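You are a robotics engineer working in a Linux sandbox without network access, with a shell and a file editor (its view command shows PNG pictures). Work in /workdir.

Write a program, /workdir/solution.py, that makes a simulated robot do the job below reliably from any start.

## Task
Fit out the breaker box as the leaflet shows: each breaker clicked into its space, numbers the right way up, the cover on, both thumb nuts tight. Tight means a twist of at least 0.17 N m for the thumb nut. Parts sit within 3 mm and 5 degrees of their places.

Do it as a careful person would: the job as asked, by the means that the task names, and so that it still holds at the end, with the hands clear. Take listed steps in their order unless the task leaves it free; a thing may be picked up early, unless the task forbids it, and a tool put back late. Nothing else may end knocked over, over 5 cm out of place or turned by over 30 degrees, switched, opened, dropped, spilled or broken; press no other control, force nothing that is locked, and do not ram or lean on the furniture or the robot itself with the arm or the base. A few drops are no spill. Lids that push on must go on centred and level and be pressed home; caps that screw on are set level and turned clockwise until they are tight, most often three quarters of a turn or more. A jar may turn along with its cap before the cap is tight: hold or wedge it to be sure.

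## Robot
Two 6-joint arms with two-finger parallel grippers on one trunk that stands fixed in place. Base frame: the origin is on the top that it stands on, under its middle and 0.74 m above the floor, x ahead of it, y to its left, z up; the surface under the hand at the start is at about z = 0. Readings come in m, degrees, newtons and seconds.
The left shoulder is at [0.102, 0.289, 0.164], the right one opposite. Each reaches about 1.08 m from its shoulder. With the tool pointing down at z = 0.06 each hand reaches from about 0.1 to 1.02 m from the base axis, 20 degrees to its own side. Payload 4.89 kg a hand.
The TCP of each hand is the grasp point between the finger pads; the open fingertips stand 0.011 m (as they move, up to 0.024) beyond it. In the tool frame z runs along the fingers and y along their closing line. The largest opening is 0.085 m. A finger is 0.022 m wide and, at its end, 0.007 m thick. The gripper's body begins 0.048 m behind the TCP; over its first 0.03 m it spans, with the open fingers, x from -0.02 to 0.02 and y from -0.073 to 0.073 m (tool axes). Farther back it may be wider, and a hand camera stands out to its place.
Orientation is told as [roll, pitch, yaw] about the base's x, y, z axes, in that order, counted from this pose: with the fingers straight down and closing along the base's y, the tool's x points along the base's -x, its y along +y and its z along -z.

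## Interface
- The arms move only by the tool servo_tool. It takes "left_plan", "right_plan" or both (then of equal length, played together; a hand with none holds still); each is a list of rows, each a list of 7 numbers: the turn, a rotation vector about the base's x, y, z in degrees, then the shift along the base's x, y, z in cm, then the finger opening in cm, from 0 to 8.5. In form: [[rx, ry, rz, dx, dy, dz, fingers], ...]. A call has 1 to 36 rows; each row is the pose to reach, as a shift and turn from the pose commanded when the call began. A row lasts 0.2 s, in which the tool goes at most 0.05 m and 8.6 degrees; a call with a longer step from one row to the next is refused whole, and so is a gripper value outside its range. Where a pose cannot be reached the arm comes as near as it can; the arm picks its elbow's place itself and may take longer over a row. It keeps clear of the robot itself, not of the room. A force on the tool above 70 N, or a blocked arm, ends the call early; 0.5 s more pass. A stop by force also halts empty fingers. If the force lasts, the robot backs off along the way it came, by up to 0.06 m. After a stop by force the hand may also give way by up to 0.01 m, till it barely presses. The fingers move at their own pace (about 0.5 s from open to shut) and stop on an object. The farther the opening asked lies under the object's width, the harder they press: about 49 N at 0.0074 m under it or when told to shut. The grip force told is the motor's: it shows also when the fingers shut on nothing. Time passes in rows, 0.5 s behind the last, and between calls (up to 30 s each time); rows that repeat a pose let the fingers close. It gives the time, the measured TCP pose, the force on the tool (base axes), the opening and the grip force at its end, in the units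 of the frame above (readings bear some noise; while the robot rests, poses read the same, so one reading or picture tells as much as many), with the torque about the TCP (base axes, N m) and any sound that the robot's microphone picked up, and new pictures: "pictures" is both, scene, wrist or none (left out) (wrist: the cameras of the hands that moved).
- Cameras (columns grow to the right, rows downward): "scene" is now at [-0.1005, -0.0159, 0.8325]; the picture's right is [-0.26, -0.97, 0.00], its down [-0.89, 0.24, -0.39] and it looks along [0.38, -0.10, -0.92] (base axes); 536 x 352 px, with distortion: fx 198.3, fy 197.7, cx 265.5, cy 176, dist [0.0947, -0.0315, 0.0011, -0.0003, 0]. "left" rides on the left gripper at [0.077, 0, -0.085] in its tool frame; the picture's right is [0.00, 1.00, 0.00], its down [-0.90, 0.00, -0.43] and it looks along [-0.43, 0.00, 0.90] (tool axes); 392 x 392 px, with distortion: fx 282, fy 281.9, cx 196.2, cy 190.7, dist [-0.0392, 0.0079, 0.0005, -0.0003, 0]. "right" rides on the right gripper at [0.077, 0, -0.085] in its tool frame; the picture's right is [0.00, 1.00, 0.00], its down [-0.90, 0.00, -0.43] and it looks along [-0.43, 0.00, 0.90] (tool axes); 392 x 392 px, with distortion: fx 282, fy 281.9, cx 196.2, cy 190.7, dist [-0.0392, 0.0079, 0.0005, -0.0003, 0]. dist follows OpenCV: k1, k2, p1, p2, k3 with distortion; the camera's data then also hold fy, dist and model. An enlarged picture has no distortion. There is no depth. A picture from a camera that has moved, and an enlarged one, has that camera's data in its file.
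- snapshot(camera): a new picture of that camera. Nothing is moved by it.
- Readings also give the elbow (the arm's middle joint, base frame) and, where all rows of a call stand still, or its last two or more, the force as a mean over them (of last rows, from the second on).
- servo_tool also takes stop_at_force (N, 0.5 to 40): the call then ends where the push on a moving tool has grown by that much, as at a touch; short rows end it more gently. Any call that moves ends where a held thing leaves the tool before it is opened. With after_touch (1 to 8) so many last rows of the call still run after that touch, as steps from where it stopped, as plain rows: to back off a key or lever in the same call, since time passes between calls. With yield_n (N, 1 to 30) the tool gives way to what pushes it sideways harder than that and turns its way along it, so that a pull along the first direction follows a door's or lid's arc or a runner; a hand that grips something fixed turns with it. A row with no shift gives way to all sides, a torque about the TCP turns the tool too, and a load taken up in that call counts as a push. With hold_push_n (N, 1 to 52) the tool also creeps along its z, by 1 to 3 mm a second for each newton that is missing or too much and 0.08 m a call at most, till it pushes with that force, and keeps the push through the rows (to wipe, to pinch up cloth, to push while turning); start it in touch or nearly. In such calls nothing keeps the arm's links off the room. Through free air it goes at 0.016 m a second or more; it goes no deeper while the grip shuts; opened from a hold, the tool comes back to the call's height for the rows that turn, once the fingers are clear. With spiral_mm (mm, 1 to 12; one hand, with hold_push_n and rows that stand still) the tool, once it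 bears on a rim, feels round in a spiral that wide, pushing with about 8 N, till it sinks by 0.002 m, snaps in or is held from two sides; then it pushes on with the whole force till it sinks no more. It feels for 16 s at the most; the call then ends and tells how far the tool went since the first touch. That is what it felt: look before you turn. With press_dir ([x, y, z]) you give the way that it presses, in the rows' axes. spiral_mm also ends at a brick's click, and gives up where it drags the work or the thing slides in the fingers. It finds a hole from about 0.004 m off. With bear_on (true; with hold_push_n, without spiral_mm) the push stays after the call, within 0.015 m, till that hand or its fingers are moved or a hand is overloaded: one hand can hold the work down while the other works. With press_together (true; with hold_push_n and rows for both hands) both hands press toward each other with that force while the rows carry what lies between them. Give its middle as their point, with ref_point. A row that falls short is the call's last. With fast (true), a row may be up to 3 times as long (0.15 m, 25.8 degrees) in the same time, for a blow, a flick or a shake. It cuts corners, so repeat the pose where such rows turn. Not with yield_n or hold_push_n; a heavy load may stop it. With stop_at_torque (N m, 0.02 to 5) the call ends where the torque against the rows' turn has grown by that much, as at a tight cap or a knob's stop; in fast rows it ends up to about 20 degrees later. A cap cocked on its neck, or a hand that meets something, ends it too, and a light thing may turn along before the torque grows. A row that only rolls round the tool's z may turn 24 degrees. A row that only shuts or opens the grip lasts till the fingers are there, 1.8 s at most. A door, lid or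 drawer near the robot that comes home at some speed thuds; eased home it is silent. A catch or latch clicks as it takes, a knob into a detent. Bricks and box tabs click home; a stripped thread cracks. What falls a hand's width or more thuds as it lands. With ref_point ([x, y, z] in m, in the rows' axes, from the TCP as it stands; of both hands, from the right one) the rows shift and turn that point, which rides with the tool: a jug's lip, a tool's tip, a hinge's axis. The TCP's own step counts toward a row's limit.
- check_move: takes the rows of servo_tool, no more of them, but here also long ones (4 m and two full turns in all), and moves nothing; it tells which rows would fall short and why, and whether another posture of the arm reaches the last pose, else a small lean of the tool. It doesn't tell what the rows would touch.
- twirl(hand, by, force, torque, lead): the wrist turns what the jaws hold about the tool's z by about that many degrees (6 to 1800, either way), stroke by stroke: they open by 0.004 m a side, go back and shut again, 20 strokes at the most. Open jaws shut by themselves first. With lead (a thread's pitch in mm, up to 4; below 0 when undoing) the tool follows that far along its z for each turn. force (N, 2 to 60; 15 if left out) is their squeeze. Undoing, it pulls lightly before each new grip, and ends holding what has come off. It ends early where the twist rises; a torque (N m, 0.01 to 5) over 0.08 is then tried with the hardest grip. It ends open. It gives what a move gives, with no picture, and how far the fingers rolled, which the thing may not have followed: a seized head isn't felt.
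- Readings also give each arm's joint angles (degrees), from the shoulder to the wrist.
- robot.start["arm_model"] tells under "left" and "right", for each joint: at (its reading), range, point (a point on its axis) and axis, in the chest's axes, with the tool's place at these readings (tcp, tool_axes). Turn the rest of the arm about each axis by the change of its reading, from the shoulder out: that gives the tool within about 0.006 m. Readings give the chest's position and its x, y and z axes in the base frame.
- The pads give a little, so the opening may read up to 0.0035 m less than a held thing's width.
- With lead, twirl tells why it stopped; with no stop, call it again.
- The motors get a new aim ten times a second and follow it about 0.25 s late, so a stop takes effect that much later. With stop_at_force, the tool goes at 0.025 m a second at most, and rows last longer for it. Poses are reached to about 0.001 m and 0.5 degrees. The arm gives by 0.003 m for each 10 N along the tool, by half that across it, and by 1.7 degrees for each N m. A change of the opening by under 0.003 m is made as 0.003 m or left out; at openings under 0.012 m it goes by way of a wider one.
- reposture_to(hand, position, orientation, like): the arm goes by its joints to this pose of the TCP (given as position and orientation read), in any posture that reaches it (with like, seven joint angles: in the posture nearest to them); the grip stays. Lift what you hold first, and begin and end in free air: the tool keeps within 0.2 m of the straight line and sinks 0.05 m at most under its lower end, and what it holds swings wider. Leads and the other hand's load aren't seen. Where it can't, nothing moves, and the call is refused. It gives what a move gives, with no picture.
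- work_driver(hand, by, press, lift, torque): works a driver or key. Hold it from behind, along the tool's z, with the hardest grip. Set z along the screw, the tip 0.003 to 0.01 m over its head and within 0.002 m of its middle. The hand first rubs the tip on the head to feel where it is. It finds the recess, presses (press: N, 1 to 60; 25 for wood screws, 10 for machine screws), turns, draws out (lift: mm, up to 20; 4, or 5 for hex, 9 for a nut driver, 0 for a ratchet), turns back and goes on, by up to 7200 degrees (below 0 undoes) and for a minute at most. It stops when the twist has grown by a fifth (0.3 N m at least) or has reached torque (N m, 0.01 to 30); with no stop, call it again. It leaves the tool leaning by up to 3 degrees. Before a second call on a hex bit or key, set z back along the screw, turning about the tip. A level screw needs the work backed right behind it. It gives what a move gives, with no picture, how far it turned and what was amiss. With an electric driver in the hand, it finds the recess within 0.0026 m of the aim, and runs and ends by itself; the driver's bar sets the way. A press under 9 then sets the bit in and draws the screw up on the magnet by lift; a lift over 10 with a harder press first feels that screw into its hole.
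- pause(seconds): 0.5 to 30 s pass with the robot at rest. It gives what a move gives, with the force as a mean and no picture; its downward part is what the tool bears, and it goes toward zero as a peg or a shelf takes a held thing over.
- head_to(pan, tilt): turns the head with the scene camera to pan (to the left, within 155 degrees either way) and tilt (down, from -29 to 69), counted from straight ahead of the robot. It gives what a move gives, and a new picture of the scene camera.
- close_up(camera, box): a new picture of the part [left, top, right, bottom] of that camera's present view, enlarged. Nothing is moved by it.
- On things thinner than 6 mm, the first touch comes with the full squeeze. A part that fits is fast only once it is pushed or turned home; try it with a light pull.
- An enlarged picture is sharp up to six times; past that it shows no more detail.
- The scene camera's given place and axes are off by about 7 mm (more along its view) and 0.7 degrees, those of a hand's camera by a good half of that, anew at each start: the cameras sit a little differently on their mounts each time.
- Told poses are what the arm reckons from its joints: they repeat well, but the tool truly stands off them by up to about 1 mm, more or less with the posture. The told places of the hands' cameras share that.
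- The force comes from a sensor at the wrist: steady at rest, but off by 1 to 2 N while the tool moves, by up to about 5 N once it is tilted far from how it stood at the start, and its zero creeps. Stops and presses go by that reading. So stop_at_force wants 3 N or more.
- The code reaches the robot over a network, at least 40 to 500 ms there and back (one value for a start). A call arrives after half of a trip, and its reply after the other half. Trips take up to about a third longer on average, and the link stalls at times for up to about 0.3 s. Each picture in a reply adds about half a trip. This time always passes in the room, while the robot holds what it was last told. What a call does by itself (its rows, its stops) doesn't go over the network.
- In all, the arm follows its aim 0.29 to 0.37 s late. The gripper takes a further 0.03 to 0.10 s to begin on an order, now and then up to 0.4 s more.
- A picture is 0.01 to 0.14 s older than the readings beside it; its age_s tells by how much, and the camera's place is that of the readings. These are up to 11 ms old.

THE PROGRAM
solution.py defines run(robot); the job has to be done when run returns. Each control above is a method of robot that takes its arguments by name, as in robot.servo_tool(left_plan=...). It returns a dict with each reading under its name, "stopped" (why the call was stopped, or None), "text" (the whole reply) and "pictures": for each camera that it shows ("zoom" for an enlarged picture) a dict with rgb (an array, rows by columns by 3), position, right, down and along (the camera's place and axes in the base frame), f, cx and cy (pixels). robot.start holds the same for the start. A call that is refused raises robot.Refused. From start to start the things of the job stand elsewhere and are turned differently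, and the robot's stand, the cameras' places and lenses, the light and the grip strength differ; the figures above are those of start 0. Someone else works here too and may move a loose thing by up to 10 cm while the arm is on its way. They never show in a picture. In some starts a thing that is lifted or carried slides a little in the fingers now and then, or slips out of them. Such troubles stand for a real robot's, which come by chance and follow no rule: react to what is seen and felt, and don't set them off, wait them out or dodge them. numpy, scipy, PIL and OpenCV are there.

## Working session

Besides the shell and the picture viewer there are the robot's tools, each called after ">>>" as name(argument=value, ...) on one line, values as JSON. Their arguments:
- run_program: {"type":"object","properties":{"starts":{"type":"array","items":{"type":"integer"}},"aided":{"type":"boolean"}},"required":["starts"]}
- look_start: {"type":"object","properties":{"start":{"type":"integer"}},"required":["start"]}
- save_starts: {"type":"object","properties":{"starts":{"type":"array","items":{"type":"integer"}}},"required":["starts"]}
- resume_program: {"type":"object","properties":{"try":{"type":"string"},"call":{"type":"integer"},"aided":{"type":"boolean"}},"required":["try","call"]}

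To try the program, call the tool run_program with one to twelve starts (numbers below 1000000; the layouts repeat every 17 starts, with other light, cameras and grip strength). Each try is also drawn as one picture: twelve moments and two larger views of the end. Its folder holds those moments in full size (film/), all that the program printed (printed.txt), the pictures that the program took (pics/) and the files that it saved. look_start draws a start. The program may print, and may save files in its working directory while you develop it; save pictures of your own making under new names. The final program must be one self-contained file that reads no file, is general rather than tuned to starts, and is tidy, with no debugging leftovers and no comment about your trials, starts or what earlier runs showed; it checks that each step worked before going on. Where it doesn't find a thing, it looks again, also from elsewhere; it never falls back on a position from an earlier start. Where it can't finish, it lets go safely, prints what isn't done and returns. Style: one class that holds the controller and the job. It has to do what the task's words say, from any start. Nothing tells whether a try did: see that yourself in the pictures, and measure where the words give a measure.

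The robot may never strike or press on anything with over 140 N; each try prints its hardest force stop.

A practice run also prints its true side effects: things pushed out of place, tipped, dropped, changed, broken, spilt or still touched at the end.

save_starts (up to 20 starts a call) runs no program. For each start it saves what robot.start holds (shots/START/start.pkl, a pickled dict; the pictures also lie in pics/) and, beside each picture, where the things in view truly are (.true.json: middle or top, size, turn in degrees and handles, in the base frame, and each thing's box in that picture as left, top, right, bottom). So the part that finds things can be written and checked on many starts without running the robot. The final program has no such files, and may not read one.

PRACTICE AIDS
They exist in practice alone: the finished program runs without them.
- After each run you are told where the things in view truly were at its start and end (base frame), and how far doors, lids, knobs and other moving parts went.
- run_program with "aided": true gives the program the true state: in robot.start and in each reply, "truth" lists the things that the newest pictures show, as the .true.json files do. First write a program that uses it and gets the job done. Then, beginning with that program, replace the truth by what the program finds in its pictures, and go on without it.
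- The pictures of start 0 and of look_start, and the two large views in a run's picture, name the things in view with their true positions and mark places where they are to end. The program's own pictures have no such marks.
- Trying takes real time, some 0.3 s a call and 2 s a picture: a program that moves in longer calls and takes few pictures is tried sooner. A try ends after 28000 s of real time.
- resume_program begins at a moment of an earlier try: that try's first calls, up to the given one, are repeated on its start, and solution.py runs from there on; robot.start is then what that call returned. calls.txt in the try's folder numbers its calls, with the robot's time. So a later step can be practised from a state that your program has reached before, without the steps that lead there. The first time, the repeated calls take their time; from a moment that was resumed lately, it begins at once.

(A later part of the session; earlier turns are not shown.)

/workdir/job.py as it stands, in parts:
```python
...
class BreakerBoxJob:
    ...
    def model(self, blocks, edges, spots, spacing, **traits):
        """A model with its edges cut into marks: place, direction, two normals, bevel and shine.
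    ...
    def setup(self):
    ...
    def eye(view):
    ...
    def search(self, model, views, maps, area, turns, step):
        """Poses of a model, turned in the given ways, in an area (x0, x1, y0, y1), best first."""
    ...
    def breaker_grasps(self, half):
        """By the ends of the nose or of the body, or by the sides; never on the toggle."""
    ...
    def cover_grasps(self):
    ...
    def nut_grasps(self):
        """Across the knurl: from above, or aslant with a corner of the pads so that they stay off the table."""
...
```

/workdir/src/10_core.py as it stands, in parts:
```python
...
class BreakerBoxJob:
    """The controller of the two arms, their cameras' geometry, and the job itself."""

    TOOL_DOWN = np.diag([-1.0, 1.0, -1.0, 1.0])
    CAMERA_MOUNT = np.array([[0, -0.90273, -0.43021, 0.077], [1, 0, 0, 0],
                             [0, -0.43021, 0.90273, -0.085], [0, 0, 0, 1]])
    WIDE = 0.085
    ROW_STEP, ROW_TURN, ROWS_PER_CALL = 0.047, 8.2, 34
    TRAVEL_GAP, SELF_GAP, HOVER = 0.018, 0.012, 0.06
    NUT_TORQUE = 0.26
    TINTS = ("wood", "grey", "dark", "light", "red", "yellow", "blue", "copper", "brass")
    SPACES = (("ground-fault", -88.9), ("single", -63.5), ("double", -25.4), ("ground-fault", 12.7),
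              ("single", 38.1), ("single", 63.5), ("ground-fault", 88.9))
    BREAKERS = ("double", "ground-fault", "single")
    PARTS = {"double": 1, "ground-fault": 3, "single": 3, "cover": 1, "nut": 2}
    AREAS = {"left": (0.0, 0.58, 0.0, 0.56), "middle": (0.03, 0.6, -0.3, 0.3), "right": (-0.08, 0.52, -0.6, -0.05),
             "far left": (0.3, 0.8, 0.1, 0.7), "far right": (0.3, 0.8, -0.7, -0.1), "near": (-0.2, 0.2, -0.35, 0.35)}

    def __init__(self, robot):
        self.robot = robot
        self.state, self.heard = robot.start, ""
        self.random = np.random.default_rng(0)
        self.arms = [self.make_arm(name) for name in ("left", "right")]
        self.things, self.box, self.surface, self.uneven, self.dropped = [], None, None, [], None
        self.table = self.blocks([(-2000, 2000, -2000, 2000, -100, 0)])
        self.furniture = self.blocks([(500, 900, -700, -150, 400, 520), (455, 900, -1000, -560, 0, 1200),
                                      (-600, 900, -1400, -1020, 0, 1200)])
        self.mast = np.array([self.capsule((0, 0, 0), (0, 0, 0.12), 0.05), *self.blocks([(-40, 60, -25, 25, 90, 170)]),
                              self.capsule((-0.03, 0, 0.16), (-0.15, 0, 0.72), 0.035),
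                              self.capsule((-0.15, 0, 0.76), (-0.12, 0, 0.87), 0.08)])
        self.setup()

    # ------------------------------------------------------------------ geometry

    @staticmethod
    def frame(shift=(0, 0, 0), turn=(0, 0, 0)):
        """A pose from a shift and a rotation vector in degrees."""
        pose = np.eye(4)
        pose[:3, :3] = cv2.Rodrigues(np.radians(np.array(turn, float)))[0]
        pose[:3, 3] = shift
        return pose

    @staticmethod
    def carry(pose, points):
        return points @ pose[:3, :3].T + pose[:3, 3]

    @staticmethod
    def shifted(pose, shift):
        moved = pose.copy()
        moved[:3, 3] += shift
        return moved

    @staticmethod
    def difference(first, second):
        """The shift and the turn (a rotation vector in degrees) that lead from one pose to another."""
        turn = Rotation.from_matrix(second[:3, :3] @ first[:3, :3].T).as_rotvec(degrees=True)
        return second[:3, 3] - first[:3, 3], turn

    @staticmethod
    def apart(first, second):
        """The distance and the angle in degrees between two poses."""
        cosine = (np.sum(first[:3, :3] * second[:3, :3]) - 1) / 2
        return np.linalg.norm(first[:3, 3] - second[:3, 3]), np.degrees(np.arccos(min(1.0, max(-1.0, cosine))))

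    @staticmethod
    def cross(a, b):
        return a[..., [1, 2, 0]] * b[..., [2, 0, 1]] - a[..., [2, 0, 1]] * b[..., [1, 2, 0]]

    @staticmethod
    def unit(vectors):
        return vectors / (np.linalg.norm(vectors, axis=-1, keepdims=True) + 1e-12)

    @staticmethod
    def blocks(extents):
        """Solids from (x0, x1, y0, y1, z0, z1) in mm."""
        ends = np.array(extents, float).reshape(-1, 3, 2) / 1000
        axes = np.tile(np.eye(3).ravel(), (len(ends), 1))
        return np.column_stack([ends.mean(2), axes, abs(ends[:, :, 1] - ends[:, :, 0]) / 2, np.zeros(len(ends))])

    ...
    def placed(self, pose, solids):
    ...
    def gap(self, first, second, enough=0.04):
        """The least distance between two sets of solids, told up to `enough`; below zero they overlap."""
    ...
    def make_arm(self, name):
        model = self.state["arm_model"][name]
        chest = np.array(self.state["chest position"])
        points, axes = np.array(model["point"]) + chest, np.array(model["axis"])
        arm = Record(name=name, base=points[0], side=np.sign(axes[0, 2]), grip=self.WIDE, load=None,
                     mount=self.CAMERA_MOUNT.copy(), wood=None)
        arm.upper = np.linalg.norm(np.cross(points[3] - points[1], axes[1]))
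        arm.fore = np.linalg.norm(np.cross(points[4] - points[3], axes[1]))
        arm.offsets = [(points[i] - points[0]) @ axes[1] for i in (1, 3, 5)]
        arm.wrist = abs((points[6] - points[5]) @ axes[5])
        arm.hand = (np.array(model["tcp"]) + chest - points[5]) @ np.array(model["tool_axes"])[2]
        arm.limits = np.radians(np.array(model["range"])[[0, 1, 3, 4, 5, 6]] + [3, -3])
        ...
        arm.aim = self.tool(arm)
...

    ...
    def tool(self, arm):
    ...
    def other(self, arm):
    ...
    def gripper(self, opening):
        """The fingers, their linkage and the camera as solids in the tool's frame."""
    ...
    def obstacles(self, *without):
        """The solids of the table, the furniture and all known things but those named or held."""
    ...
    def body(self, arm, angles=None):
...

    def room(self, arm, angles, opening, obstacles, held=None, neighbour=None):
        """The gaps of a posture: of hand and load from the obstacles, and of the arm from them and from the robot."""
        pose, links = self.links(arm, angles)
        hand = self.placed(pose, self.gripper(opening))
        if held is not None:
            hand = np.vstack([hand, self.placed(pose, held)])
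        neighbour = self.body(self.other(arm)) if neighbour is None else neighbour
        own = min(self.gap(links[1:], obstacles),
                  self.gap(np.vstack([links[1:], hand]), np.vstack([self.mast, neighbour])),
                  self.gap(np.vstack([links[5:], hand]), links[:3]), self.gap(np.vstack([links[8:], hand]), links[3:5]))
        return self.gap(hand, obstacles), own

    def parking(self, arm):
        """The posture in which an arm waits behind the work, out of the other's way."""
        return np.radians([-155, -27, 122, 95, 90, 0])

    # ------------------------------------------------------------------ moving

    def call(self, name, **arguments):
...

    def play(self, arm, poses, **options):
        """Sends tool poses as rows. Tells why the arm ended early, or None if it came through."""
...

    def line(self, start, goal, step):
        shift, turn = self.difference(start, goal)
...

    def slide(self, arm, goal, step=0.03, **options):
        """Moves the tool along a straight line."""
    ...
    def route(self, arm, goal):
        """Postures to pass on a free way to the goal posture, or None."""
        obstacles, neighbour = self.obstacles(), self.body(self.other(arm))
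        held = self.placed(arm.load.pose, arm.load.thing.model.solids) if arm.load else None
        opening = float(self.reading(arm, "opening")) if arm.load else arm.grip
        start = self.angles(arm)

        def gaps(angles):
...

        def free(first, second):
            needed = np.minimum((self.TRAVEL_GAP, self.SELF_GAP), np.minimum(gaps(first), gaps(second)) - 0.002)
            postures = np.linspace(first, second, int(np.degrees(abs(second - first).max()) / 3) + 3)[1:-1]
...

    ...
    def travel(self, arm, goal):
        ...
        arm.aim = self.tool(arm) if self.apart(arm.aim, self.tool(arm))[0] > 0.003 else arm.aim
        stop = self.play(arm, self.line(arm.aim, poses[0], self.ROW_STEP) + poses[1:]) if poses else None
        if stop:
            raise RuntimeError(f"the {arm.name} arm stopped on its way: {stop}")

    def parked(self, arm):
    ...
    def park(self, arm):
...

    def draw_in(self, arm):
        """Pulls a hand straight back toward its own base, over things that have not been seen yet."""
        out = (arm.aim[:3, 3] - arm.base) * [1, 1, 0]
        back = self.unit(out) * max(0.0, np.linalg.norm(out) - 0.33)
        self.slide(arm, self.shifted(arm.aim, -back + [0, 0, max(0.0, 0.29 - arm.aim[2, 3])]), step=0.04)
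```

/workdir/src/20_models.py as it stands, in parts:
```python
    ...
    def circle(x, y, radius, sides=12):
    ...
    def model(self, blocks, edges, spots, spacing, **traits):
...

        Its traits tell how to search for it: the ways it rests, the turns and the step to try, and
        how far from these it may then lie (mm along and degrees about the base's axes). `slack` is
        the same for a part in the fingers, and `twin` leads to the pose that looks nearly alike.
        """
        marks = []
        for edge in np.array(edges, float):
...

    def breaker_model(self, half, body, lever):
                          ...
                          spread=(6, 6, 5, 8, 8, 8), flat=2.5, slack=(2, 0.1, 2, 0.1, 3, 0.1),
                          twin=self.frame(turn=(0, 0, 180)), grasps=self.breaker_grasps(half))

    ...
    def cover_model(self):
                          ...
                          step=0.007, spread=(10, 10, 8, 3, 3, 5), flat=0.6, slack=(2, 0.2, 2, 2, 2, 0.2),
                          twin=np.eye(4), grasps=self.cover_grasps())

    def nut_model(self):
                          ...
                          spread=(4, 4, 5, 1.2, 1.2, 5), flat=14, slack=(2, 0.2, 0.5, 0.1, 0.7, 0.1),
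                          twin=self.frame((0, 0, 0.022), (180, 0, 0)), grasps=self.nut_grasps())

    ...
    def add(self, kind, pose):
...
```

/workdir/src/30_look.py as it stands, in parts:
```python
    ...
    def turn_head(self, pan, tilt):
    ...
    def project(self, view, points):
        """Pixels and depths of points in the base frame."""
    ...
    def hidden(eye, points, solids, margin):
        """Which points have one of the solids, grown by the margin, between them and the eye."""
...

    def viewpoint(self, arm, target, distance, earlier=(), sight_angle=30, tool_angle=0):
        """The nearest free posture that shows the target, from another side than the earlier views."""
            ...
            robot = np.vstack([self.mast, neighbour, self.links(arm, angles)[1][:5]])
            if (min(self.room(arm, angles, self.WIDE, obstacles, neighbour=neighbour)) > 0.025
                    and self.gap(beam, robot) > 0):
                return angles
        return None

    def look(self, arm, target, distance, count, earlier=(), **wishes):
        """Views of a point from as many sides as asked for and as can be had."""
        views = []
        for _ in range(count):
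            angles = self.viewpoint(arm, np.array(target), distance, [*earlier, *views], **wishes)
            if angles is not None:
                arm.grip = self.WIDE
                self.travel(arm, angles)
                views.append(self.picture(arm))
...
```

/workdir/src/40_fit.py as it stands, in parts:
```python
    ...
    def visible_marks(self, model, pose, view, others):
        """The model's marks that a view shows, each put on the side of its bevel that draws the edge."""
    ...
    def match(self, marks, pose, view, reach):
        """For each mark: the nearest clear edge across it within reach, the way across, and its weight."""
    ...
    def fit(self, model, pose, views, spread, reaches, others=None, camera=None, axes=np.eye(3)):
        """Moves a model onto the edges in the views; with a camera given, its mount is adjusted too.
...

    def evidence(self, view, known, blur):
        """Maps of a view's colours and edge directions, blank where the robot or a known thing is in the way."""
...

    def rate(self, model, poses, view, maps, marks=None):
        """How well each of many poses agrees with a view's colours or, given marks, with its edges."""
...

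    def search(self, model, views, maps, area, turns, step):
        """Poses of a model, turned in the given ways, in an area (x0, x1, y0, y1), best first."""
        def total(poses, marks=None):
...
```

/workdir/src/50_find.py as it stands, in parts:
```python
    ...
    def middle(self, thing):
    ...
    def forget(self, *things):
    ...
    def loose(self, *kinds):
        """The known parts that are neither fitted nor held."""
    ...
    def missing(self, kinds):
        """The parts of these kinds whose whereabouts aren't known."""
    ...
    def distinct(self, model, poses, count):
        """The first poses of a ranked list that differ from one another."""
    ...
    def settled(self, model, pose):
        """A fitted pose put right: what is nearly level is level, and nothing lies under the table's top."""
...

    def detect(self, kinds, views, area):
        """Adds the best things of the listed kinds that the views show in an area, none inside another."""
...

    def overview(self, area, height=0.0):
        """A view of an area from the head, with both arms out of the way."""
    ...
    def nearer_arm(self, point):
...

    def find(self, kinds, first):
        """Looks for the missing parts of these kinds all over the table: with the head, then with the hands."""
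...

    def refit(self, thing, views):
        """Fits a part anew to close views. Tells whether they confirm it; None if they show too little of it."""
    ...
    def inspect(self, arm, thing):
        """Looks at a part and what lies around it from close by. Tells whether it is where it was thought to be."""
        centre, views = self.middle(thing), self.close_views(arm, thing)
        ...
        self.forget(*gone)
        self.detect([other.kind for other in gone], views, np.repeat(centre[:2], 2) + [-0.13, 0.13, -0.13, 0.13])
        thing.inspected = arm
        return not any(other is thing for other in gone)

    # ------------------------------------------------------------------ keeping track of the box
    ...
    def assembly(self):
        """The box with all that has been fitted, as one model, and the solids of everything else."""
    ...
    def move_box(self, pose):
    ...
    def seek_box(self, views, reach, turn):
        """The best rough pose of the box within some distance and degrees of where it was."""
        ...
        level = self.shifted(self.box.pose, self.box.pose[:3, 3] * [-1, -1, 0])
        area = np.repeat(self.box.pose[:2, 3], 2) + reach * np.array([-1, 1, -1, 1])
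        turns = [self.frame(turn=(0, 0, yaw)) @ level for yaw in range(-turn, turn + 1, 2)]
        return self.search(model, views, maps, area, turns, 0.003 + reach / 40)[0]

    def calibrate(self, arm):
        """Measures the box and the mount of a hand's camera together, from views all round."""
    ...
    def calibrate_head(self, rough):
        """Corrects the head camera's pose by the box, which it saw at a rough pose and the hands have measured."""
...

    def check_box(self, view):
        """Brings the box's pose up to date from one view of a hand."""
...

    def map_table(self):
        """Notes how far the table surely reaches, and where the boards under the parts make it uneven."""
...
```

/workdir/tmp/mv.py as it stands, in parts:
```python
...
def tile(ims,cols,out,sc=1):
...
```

```bash
cd /workdir; python - <<'E'
import glob,re,numpy as np,collections
np.set_printoptions(precision=1,suppress=True,linewidth=200)
D=collections.defaultdict(list)
for f in glob.glob('runs/017_start*/log.txt'):
    k=None
    for l in open(f):
        if ' plan ' in l: k=l.split()[4].split('@')[0] if 'SEAT' in l else None; n=0
        m=re.search(r'load v.*change (\[.*?\]) (\[.*?\]) vs',l)
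        if m and k:
            c,t=eval(m[1]),eval(m[2]); D[k,min(n,1)].append([c[0],c[2],t[1]]); n+=1
for k in sorted(D): a=np.array(D[k]); print(k,len(a),'median',np.median(a,0),'abs50',np.percentile(abs(a),50,axis=0),'abs80',np.percentile(abs(a),80,axis=0))
# first descents
for f in sorted(glob.glob('runs/017_start*/log.txt')):
    t=open(f).read().split('=== install')[1:8]
    print(f[5:16],[len(re.findall('force on the tool changed',x.split('SEAT')[-1])) for x in t if 'snap' in x])
E
```

```text
('cover', 0) 6 median [ 0.5  2.3 -0.1] abs50 [0.8 2.3 0.1] abs80 [1.7 2.3 0.4]
('cover', 1) 8 median [0.1 0.1 0.2] abs50 [0.1 0.4 0.5] abs80 [0.2 0.7 0.9]
('double', 0) 6 median [-0.4  0.8  0.2] abs50 [0.4 0.8 1.1] abs80 [1.1 1.1 1.3]
('double', 1) 8 median [-0.1  0.4  0.2] abs50 [0.1 0.5 0.2] abs80 [0.5 0.7 0.3]
('ground-fault', 0) 18 median [-0.4  0.3  1. ] abs50 [0.5 0.4 1. ] abs80 [0.7 1.1 1.2]
('ground-fault', 1) 18 median [ 0.5 -0.3  0.2] abs50 [0.5 0.5 0.2] abs80 [0.7 0.7 0.3]
('nut', 0) 8 median [ 0.3 -0.1  0.2] abs50 [0.3 0.2 0.2] abs80 [0.5 0.3 0.4]
('nut', 1) 8 median [ 0.2 -0.1  0.2] abs50 [0.2 0.1 0.2] abs80 [0.2 0.3 0.4]
('single', 0) 18 median [-0.8  0.6 -0.8] abs50 [0.8 0.6 0.9] abs80 [1.2 0.9 0.9]
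('single', 1) 19 median [0.3 0.3 0.4] abs50 [0.5 1.  0.4] abs80 [0.7 1.4 1. ]
017_start17 []
017_start18 [0, 1, 1, 1, 1, 1, 1]
017_start19 []
017_start21 [1, 1, 1, 1, 1, 1, 1]
017_start22 []
017_start23 [0, 1, 1, 1, 1, 1, 1]
017_start24 [0, 0, 1, 0, 1, 1, 3]
017_start25 []
017_start26 [1, 1, 1, 1, 1, 0, 0]
017_start27 [0, 1, 1, 1, 1, 1]
017_start28 []
017_start29 []
```

```bash
cd /workdir; cp -r src tmp/src_v1; python - <<'E'
import re
def sub(f,a,b,n=1):
    s=open(f).read(); assert s.count(a)>=1,(f,a); assert n!=1 or s.count(a)==1,(f,a,s.count(a)); open(f,'w').write(s.replace(a,b))
f='src/10_core.py'
sub(f,'''    TRAVEL_GAP, SELF_GAP, HOVER = 0.018, 0.012, 0.06
''','''    TRAVEL_GAPS, SELF_GAP, HOVER = (0.018, 0.013, 0.015), 0.006, 0.06
''')
sub(f,'''[(500, 900, -700, -150, 400, 520), (455''','''[(500, 900, -700, -120, 400, 520), (455''')
sub(f,'''        self.setup()
''','''        self.guard = self.blocks([(-8, 8, -49, 49, -40, 2), (-9, 9, -73, 73, -88, -47), (40, 87, -10, 10, -96, -86)])
        self.setup()
''')
sub(f,'''                     mount=self.CAMERA_MOUNT.copy(), wood=None)''','''                     mount=self.CAMERA_MOUNT.copy(), wood=None, failed=[])''')
s=open(f).read()
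a=s.index('    def room(self'); b=s.index('    def parking(self')
s=s[:a]+'''    def room(self, arm, angles, opening, obstacles, held=None, neighbour=None):
        """Three gaps of a posture: of hand and load from the obstacles, of the arm, and of the load from the robot.

        The arm's gap is what is left beyond the margins that the robot's own guard keeps round its links.
        """
        pose, links = self.links(arm, angles)
        hand, guard = self.placed(pose, self.gripper(opening)), np.vstack([links[1:], self.placed(pose, self.guard)])
        neighbour = self.body(self.other(arm)) if neighbour is None else neighbour
        own = min(self.gap(first, second, margin + 0.02) - margin for first, second, margin in (
            (links[1:], obstacles, 0.006), (guard, self.mast, 0.004), (guard, neighbour, 0.015),
            (guard[4:], links[:3], 0.025), (np.vstack([links[8:], hand]), links[3:5], 0.006)))
        if held is None:
            return self.gap(hand, obstacles), own, 0.04
        load, robot = self.placed(pose, held), np.vstack([links[:5], neighbour])
        housings = robot[[1, 2, 3, 6, 7, 8]] + np.eye(16)[15] * 0.022
        return self.gap(np.vstack([hand, load]), obstacles), own, self.gap(load, np.vstack([robot, housings, self.mast]))

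'''+s[b:]
a=s.index('    def play(self'); b=s.index('    def line(self')
s=s[:a]+'''    def plan_rows(self, arm, poses):
        """As many of the tool poses as fit into one call, as that call's argument."""
        steps = itertools.takewhile(lambda step: np.linalg.norm(step[1]) < 168,
                                    (self.difference(arm.aim, pose) for pose in poses[:self.ROWS_PER_CALL]))
        return {f"{arm.name}_plan": [np.r_[turn, shift * 100, arm.grip * 100].tolist() for shift, turn in steps]}

    def play(self, arm, poses, **options):
        """Takes the tool through some poses. Tells whether a force or a touch has stopped it early."""
        while poses:
            rows = self.plan_rows(arm, poses)
            reply, count = self.call("servo_tool", **rows, **options), len(rows[f"{arm.name}_plan"])
            arm.aim, poses = poses[count - 1], poses[count:]
            distance, angle = self.apart(arm.aim, self.tool(arm))
            short = "out of reach" in reply["text"] and (distance > 0.003 or angle > 2)
            if reply["stopped"] or short:
                arm.aim = self.tool(arm)
            if arm.load:
                self.check_grip(arm, "left the tool" in (reply["stopped"] or ""))
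            if reply["stopped"]:
                return True
            if short:
                raise RuntimeError(f"the {arm.name} arm fell short of its aim")
        return False

    def reaches(self, arm, *stops):
        """Whether the robot itself holds that the tool can go along straight lines to these poses."""
        poses = [pose for ends in zip((arm.aim, *stops), stops) for pose in self.line(*ends, 0.02)]
        return "fall short" not in self.call("check_move", **self.plan_rows(arm, poses))["text"]

'''+s[b:]
s=s.replace('''            needed = np.minimum((self.TRAVEL_GAP, self.SELF_GAP), np.minimum(gaps(first), gaps(second)) - 0.002)''','''            needed = np.minimum(self.TRAVEL_GAPS, np.minimum(gaps(first), gaps(second)) - 0.002)''')
s=s.replace('''        held = self.placed(arm.load.pose, arm.load.thing.model.solids) if arm.load else None
''','''        held = self.placed(arm.load.pose, arm.load.thing.model.solids) if arm.load else None
''')
s=s.replace('''        stop = self.play(arm, self.line(arm.aim, poses[0], self.ROW_STEP) + poses[1:]) if poses else None
        if stop:
            raise RuntimeError(f"the {arm.name} arm stopped on its way: {stop}")
''','''        if poses and self.play(arm, self.line(arm.aim, poses[0], self.ROW_STEP) + poses[1:]):
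            raise RuntimeError(f"the {arm.name} arm was stopped on its way")
''')
a=s.index('    def draw_in(self')
s=s[:a]+'''    def draw_in(self, arm):
        """Pulls a hand back toward its own base, over things that have not been seen yet.

        A hand beyond the rail on the right, which passes between its camera and its wrist, first slides off the end.
        """
        x, y, _ = arm.aim[:3, 3]
        if x > 0.575 and y < -0.05:
            for stop in ((x, y, 0.312), (x, -0.03, 0.312), (0.45, -0.03, 0.312)):
                if self.slide(arm, self.shifted(arm.aim, stop - arm.aim[:3, 3]), step=0.02, stop_at_force=10):
                    raise RuntimeError(f"the {arm.name} hand met something beside the rail")
        out = (arm.aim[:3, 3] - arm.base) * [1, 1, 0]
        back = self.unit(out) * max(0.0, np.linalg.norm(out) - 0.33)
        self.slide(arm, self.shifted(arm.aim, -back + [0, 0, max(0.0, 0.29 - arm.aim[2, 3])]), step=0.04)
'''
open(f,'w').write(s)
E
grep -n "check_move" -r tmp/t_self.py | head -3; ls runs/020_start3; head -c 1500 runs/020_start3/log.txt
```

```text
29:                r=robot.check_move(**{arm.name+'_plan':rows}); n+=1
calls.txt
film
film.png
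log.txt
pics
printed.txt
self.pkl
solution.py
[0.06   0.42   0.1641] [ 0.06   -0.42    0.1641] [np.float64(-0.13796867999999998), np.float64(-0.006996159999999958), np.float64(-0.13407231999999997)] 0.24202326999999998 0.09995332
```

```bash
cd /workdir; cat > tmp/sub.py <<'E'
def sub(f,a,b):
    f='/workdir/src/'+f; s=open(f).read(); assert s.count(a)==1,(f,a,s.count(a)); open(f,'w').write(s.replace(a,b))
def between(f,a,b,new):
    f='/workdir/src/'+f; s=open(f).read(); assert s.count(a)==1,(f,a,s.count(a)); i=s.index(a); k=s.index(b,i+1) if b else len(s); open(f,'w').write(s[:i]+new+s[k:])
E
python - <<'E'
import sys; sys.path.insert(0,'tmp')
from sub import *
# ---- models
f='20_models.py'
sub(f,'''        how far from these it may then lie (mm along and degrees about the base's axes). `slack` is
        the same for a part in the fingers, and `twin` leads to the pose that looks nearly alike.
''','''        how far from these it may then lie (mm along and degrees about the base's axes). `slack` is
        the same for a part in the fingers, and `twin` leads to the pose that looks nearly alike.
        `faces` are the directions that may point up when it is set down; a fall tips it by up to `tips`.
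''')
sub(f,'''                          twin=self.frame(turn=(0, 0, 180)), grasps=self.breaker_grasps(half))''',
'''                          twin=self.frame(turn=(0, 0, 180)), grasps=self.breaker_grasps(half), tips=180,
                          faces=[(0, 0, 1), (1, 0, 0), (-1, 0, 0), (0, 1, 0), (0, -1, 0)])''')
sub(f,'''twin=np.eye(4), grasps=self.cover_grasps())''','''twin=np.eye(4), grasps=self.cover_grasps(), tips=30, faces=[(0, 0, 1)])''')
sub(f,'''                          twin=self.frame((0, 0, 0.022), (180, 0, 0)), grasps=self.nut_grasps())''',
'''                          twin=self.frame((0, 0, 0.022), (180, 0, 0)), grasps=self.nut_grasps(), tips=180,
                          faces=[(0, 0, 1), (0, 0, -1)] + [(x, y, 0) for x, y in self.circle(0, 0, 1)])''')
# ---- look
f='30_look.py'
sub(f,'''            if (min(self.room(arm, angles, self.WIDE, obstacles, neighbour=neighbour)) > 0.025
                    and self.gap(beam, robot) > 0):
                return angles''','''            hand, own, _ = self.room(arm, angles, self.WIDE, obstacles, neighbour=neighbour)
            if hand > 0.025 and own > 0.015 and self.gap(beam, robot) > 0 and self.route(arm, angles):
                return angles''')
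sub(f,'''        views = []
        for _ in range(count):
            angles = self.viewpoint(arm, np.array(target), distance, [*earlier, *views], **wishes)
            if angles is not None:
                arm.grip = self.WIDE
''','''        self.park(self.other(arm))
        views, arm.grip = [], self.WIDE
        for _ in range(count):
            angles = self.viewpoint(arm, np.array(target), distance, views, **wishes)
            if angles is not None:
''')
sub(f,'def look(self, arm, target, distance, count, earlier=(), **wishes):','def look(self, arm, target, distance, count, **wishes):')
sub(f,'distance, earlier=(), sight_angle','distance, earlier, sight_angle')
# ---- fit
f='40_fit.py'
sub(f,'''    def evidence(self, view, known, blur):''','''    def as_seen(self, model, pose, view, others):
        """A model of just the edges that a view shows clearly, each put exactly where it shows."""
        marks = self.visible_marks(model, pose, view, others)
        if len(marks):
            found, _, weight, _ = self.match(marks, pose, view, 0.001)
            pixels, depth = self.project(view, self.carry(pose, marks[:, :3]))
            shifts = (found - pixels) * depth[:, None] / view.focal
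            marks[:, :3] += shifts @ self.eye(view)[:3, :2].T @ pose[:3, :3]
            marks[:, 12] = 0
            marks = marks[(weight > 0.5) & (np.linalg.norm(shifts, axis=1) < 0.001)]
        return Record(solids=model.solids[:0], marks=marks) if len(marks) > 25 else model

    def evidence(self, view, known, blur):''')
between(f,'    def search(self, model, views, maps, area, turns, step):',None,'''    def total(self, model, poses, views, maps, marks=None):
        parts = np.array_split(poses, len(poses) // 4000 + 1)
        return sum(np.concatenate([self.rate(model, part, view, chart, marks) for part in parts])
                   for view, chart in zip(views, maps))

    def search(self, model, views, maps, area, turns, step):
        """Poses of a model, turned in the given ways, in an area (x0, x1, y0, y1), best first."""
        def spread(turns, cells):
            poses = np.tile(np.array(turns), (len(cells), 1, 1, 1))
            poses[:, :, :2, 3] += cells[:, None]
            return poses.reshape(-1, 4, 4)

        cells = np.dstack(np.meshgrid(np.arange(*area[:2], step), np.arange(*area[2:], step))).reshape(-1, 2)
        if len(cells) * len(turns) > 200000:
            promise = self.total(model, spread(turns[::len(turns) // 8 + 1], cells), views, maps)
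            cells = cells[np.argsort(-promise.reshape(len(cells), -1).max(1))[:200000 // len(turns)]]
        poses = spread(turns, cells)
        scores = self.total(model, poses, views, maps)
        best, marks = np.argsort(-scores)[:16000], model.marks[::max(1, len(model.marks) // 110)]
        return poses[best][np.argsort(-scores[best] - 1.5 * self.total(model, poses[best], views, maps, marks))]

    def heights(self, corner, cells, step):
        """A map of how high the known things stand, in square cells from a corner on."""
        solids = np.vstack([self.obstacles()[1:], *self.uneven])
        ground = np.dstack(np.meshgrid(*(np.arange(count) * step for count in cells), indexing="ij")) + corner
        above = [self.hidden(np.array([*corner, 1000]), np.insert(ground.reshape(-1, 2), 2, z, axis=1),
                             solids[solids[:, 2] < 0.3], 0.0005) for z in np.arange(0.0025, 0.1, 0.005)]
        return 0.005 * np.sum(above, axis=0).reshape(cells)

    def search_fallen(self, model, views, maps, area):
        """Poses of a model that lies anyhow on whatever is in an area, best first: random ones, then refined."""
        def poses_of(turns, middles):
            poses = np.tile(np.eye(4, dtype=np.float32), (len(turns), 1, 1))
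            poses[:, :3, :3], poses[:, :3, 3] = turns, middles - turns @ model.middle
            return poses

        def score(turns, middles):
            poses = poses_of(turns, middles)
            return self.total(model, poses, views, maps) + 1.5 * self.total(model, poses, views, maps, marks)

        marks = model.marks[::len(model.marks) // 70 + 1]
        low, high = np.array(area[::2]), np.array(area[1::2])
        relief = self.heights(low - 0.16, tuple(((high - low + 0.33) / 0.005).astype(int)), 0.005)
        kept = []
        for _ in range(12):
            count = 40000
            tips = np.arccos(self.random.uniform(np.cos(np.radians(model.tips)), 1, count))
            yaws = self.random.uniform(0, 2 * np.pi, (2, count))
            turns = Rotation.from_euler("zxz", np.column_stack([yaws[0], tips, yaws[1]])).as_matrix()
            places = self.random.uniform(low, high, (count, 2))
            feet = (marks[::2, :3] - model.middle) @ np.swapaxes(turns, 1, 2)
            i, j = ((places[:, None] + 0.8 * feet[..., :2] - low + 0.1625) / 0.005).astype(int).transpose(2, 0, 1)
            middles = np.column_stack([places, (relief[i, j] - feet[..., 2]).max(1)])
            best = np.argsort(-score(turns, middles))[:200]
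            kept.append((turns[best], middles[best]))
        turns, middles = map(np.concatenate, zip(*kept))
        for width in (1, 0.7, 0.5, 0.35, 0.25, 0.2):
            steps = self.random.normal(0, width, (len(turns), 50, 6)) * (np.arange(50) > 0)[:, None]
            reach = min(0.25, 0.01 / np.linalg.norm(marks[:, :3] - model.middle, axis=1).mean())
            turns = Rotation.from_rotvec(reach * steps[..., 3:].reshape(-1, 3)).as_matrix() @ turns.repeat(50, 0)
            middles = (middles[:, None] + model.step * steps[..., :3]).reshape(-1, 3)
            scores = score(turns, middles).reshape(-1, 50)
            order = np.argsort(-scores.max(1))[:int(0.65 * len(scores))]
            best = 50 * order + scores.argmax(1)[order]
            turns, middles = turns[best], middles[best]
        return poses_of(turns, middles).astype(float)
''')
# ---- find
f='50_find.py'
between(f,'    def detect(self, kinds, views, area):','    def overview(','''    def detect(self, kinds, views, area, fallen=False):
        """Adds the best things of the listed kinds that the views show in an area, none inside another."""
        known, found, added = self.obstacles(), [], []
        for kind in sorted(set(kinds)):
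            model = self.models[kind]
            maps = [self.evidence(view, known, model.step) for view in views]
            turns = [self.frame(turn=(0, 0, yaw)) @ rest for rest in model.rests for yaw in model.yaws]
            poses = self.search(model, views, maps, area, turns, model.step)
            guesses = [(pose, model.spread) for pose in self.distinct(model, poses, 3 + 4 * kinds.count(kind))]
            if fallen:
                levers = [self.placed(thing.pose, thing.model.solids[-1:]) for thing in self.things
                          if thing.kind in self.BREAKERS]
                maps = [self.evidence(view, np.vstack([self.table, *levers]), model.step) for view in views]
                poses = self.search_fallen(model, views, maps, area)
                guesses += [(pose, (6, 6, 6, 10, 10, 10)) for pose in self.distinct(model, poses, 20)]
            for pose, spread in guesses:
                reaches = model.step * np.array([1100, 900, 700, 500, 350, 300])
                pose, support, count = self.fit(model, pose, views, spread, reaches, known)
                if count > 0.2 * len(model.marks):
                    colour = np.average([self.rate(model, pose[None], *seen)[0] for seen in zip(views, maps)], weights=[
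                        1 + len(self.visible_marks(model, pose, view, known)) for view in views])
                    found.append((min(support + colour, 3 * support), kind, self.settled(model, pose)))
        wanted = list(kinds)
        for merit, kind, pose in sorted(found, key=lambda entry: -entry[0]):
            solids = self.placed(pose, self.models[kind].solids)
            if kind in wanted and merit > 1.15 and self.gap(solids, self.obstacles()[1:]) > -0.009:
                wanted.remove(kind)
                added.append(self.add(kind, pose))
                added[-1].merit = merit
        return added

''')
between(f,'    def find(self, kinds, first):','    def refit(','''    @staticmethod
    def around(point, reach):
        return np.repeat(point[:2], 2) + reach * np.array([-1, 1, -1, 1])

    def find_near(self, kinds, point, reach):
        """Looks for missing parts, however they may lie, round a point: with the head and from three sides."""
        area, point = self.around(point, reach), point * [1, 1, 0]
        views = [self.overview(area, 0.08)] + self.look(self.nearer_arm(point), point, 0.16 + 1.1 * reach, 3)
        self.detect(self.missing(kinds), views, area, fallen=True)

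    def find(self, kinds):
        """Looks for the missing parts of these kinds all over the table, first with the head alone."""
        first = "left" if kinds[0] in self.BREAKERS else "right"
        for area in sorted(self.AREAS.values(), key=lambda area: area is not self.AREAS[first]):
            if self.missing(kinds):
                views = [self.overview(area)]
                guesses = self.detect(self.missing(kinds), views, area)
                if sum(thing.kind in self.BREAKERS for thing in guesses) > 1:
                    points = np.array([self.middle(thing) for thing in guesses])
                    centre = (points.min(0) + points.max(0)) / 2
                    views += self.look(self.nearer_arm(centre), centre, 0.38, 3)
                    self.forget(*guesses)
                    for _ in range(2):
                        self.detect(self.missing(kinds), views, area)

    def comb(self, kind):
        """Goes over the whole table with the hands' cameras, from the box outward, till a part of a kind is found."""
        points = np.array(list(itertools.product((0.02, 0.28, 0.54), np.linspace(-0.52, 0.52, 5), [0])))
        centre = self.box.pose[:3, 3]
        for point in [centre, *points[np.argsort(np.linalg.norm(points - centre, axis=1))]]:
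            if self.loose(kind):
                return
            self.find_near([kind], point, 0.16)
        if not self.loose(kind):
            raise LookupError(f"no {kind} is to be seen")

''')
sub(f,'''        self.detect([other.kind for other in gone], views, np.repeat(centre[:2], 2) + [-0.13, 0.13, -0.13, 0.13])
        thing.inspected = arm
        return not any(other is thing for other in gone)
''','''        if len(self.detect([other.kind for other in gone], views, self.around(centre, 0.13))) < len(gone):
            self.lost = centre
        thing.inspected = arm
''')
sub(f,'''from close by. Tells whether it is where it was thought to be."""''','''from close by, and seeks anew what isn't where it was."""''')
sub(f,'''        area = np.repeat(self.box.pose[:2, 3], 2) + reach * np.array([-1, 1, -1, 1])
''','')
sub(f,'return self.search(model, views, maps, area, turns, 0.003 + reach / 40)[0]','return self.search(model, views, maps, self.around(self.box.pose[:3, 3], reach), turns, 0.003 + reach / 40)[0]')
between(f,'    def check_box(self, view):','    def map_table(','''    def check_box(self, views):
        """Brings the box's pose up to date from views of a hand. Tells whether they show it."""
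        model, others = self.assembly()
        pose, support, _ = self.fit(model, self.box.pose, views, (2, 2, 0.02, 0.002, 0.002, 1), (3, 2, 1.5, 1.2), others)
        if support < 0.55:
            pose, support, _ = self.fit(model, self.seek_box(views, 0.11, 40), views, (8, 8, 0.02, 0.002, 0.002, 3),
                                        (8, 6, 4, 3, 2, 1.5), others)
        self.box_known = support >= 0.55
        if self.box_known:
            self.move_box(pose)
        return self.box_known

    def find_box(self):
        """Finds the box again, with the head and then from close by."""
        centre = self.seek_box([self.overview(self.AREAS["middle"])], 0.13, 44)[:3, 3]
        if not self.check_box(self.look(self.nearer_arm(centre), centre, 0.3, 2)):
            raise RuntimeError("the box isn't in sight")

    def survey(self):
        """Finds the leaflet, the box and the parts, and calibrates the cameras."""
        for arm in self.arms:
            if not self.parked(arm):
                self.draw_in(arm)
        for (pan, tilt), name in itertools.product(((0, 66), (0, 60), (15, 63)), ("middle", "left", "right")):
            self.turn_head(pan, tilt)
            self.forget(*self.things)
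            self.detect(["leaflet"], [self.overview((0.3, 0.7, -0.35, 0.35), 0.3)], (0.3, 0.65, -0.3, 0.3))
            for self.box in self.detect(["box"], [self.overview(self.AREAS[name])], self.AREAS[name]):
                rough = self.box.pose
                if all(self.calibrate(arm) for arm in self.arms[::-1]):
                    self.calibrate_head(rough)
                    self.find(["cover", "nut"])
                    self.find(self.BREAKERS)
                    return self.map_table()
        raise LookupError("the box wasn't found")

''')
sub('10_core.py','''        self.things, self.box, self.surface, self.uneven, self.dropped = [], None, None, [], None
''','''        self.things, self.box, self.box_known, self.lost = [], None, True, None
        self.surface, self.uneven = None, []
''')
E
grep -n "False" runs/017_start*/log.txt | cut -c1-200 | head
```

```text
(no output)
```

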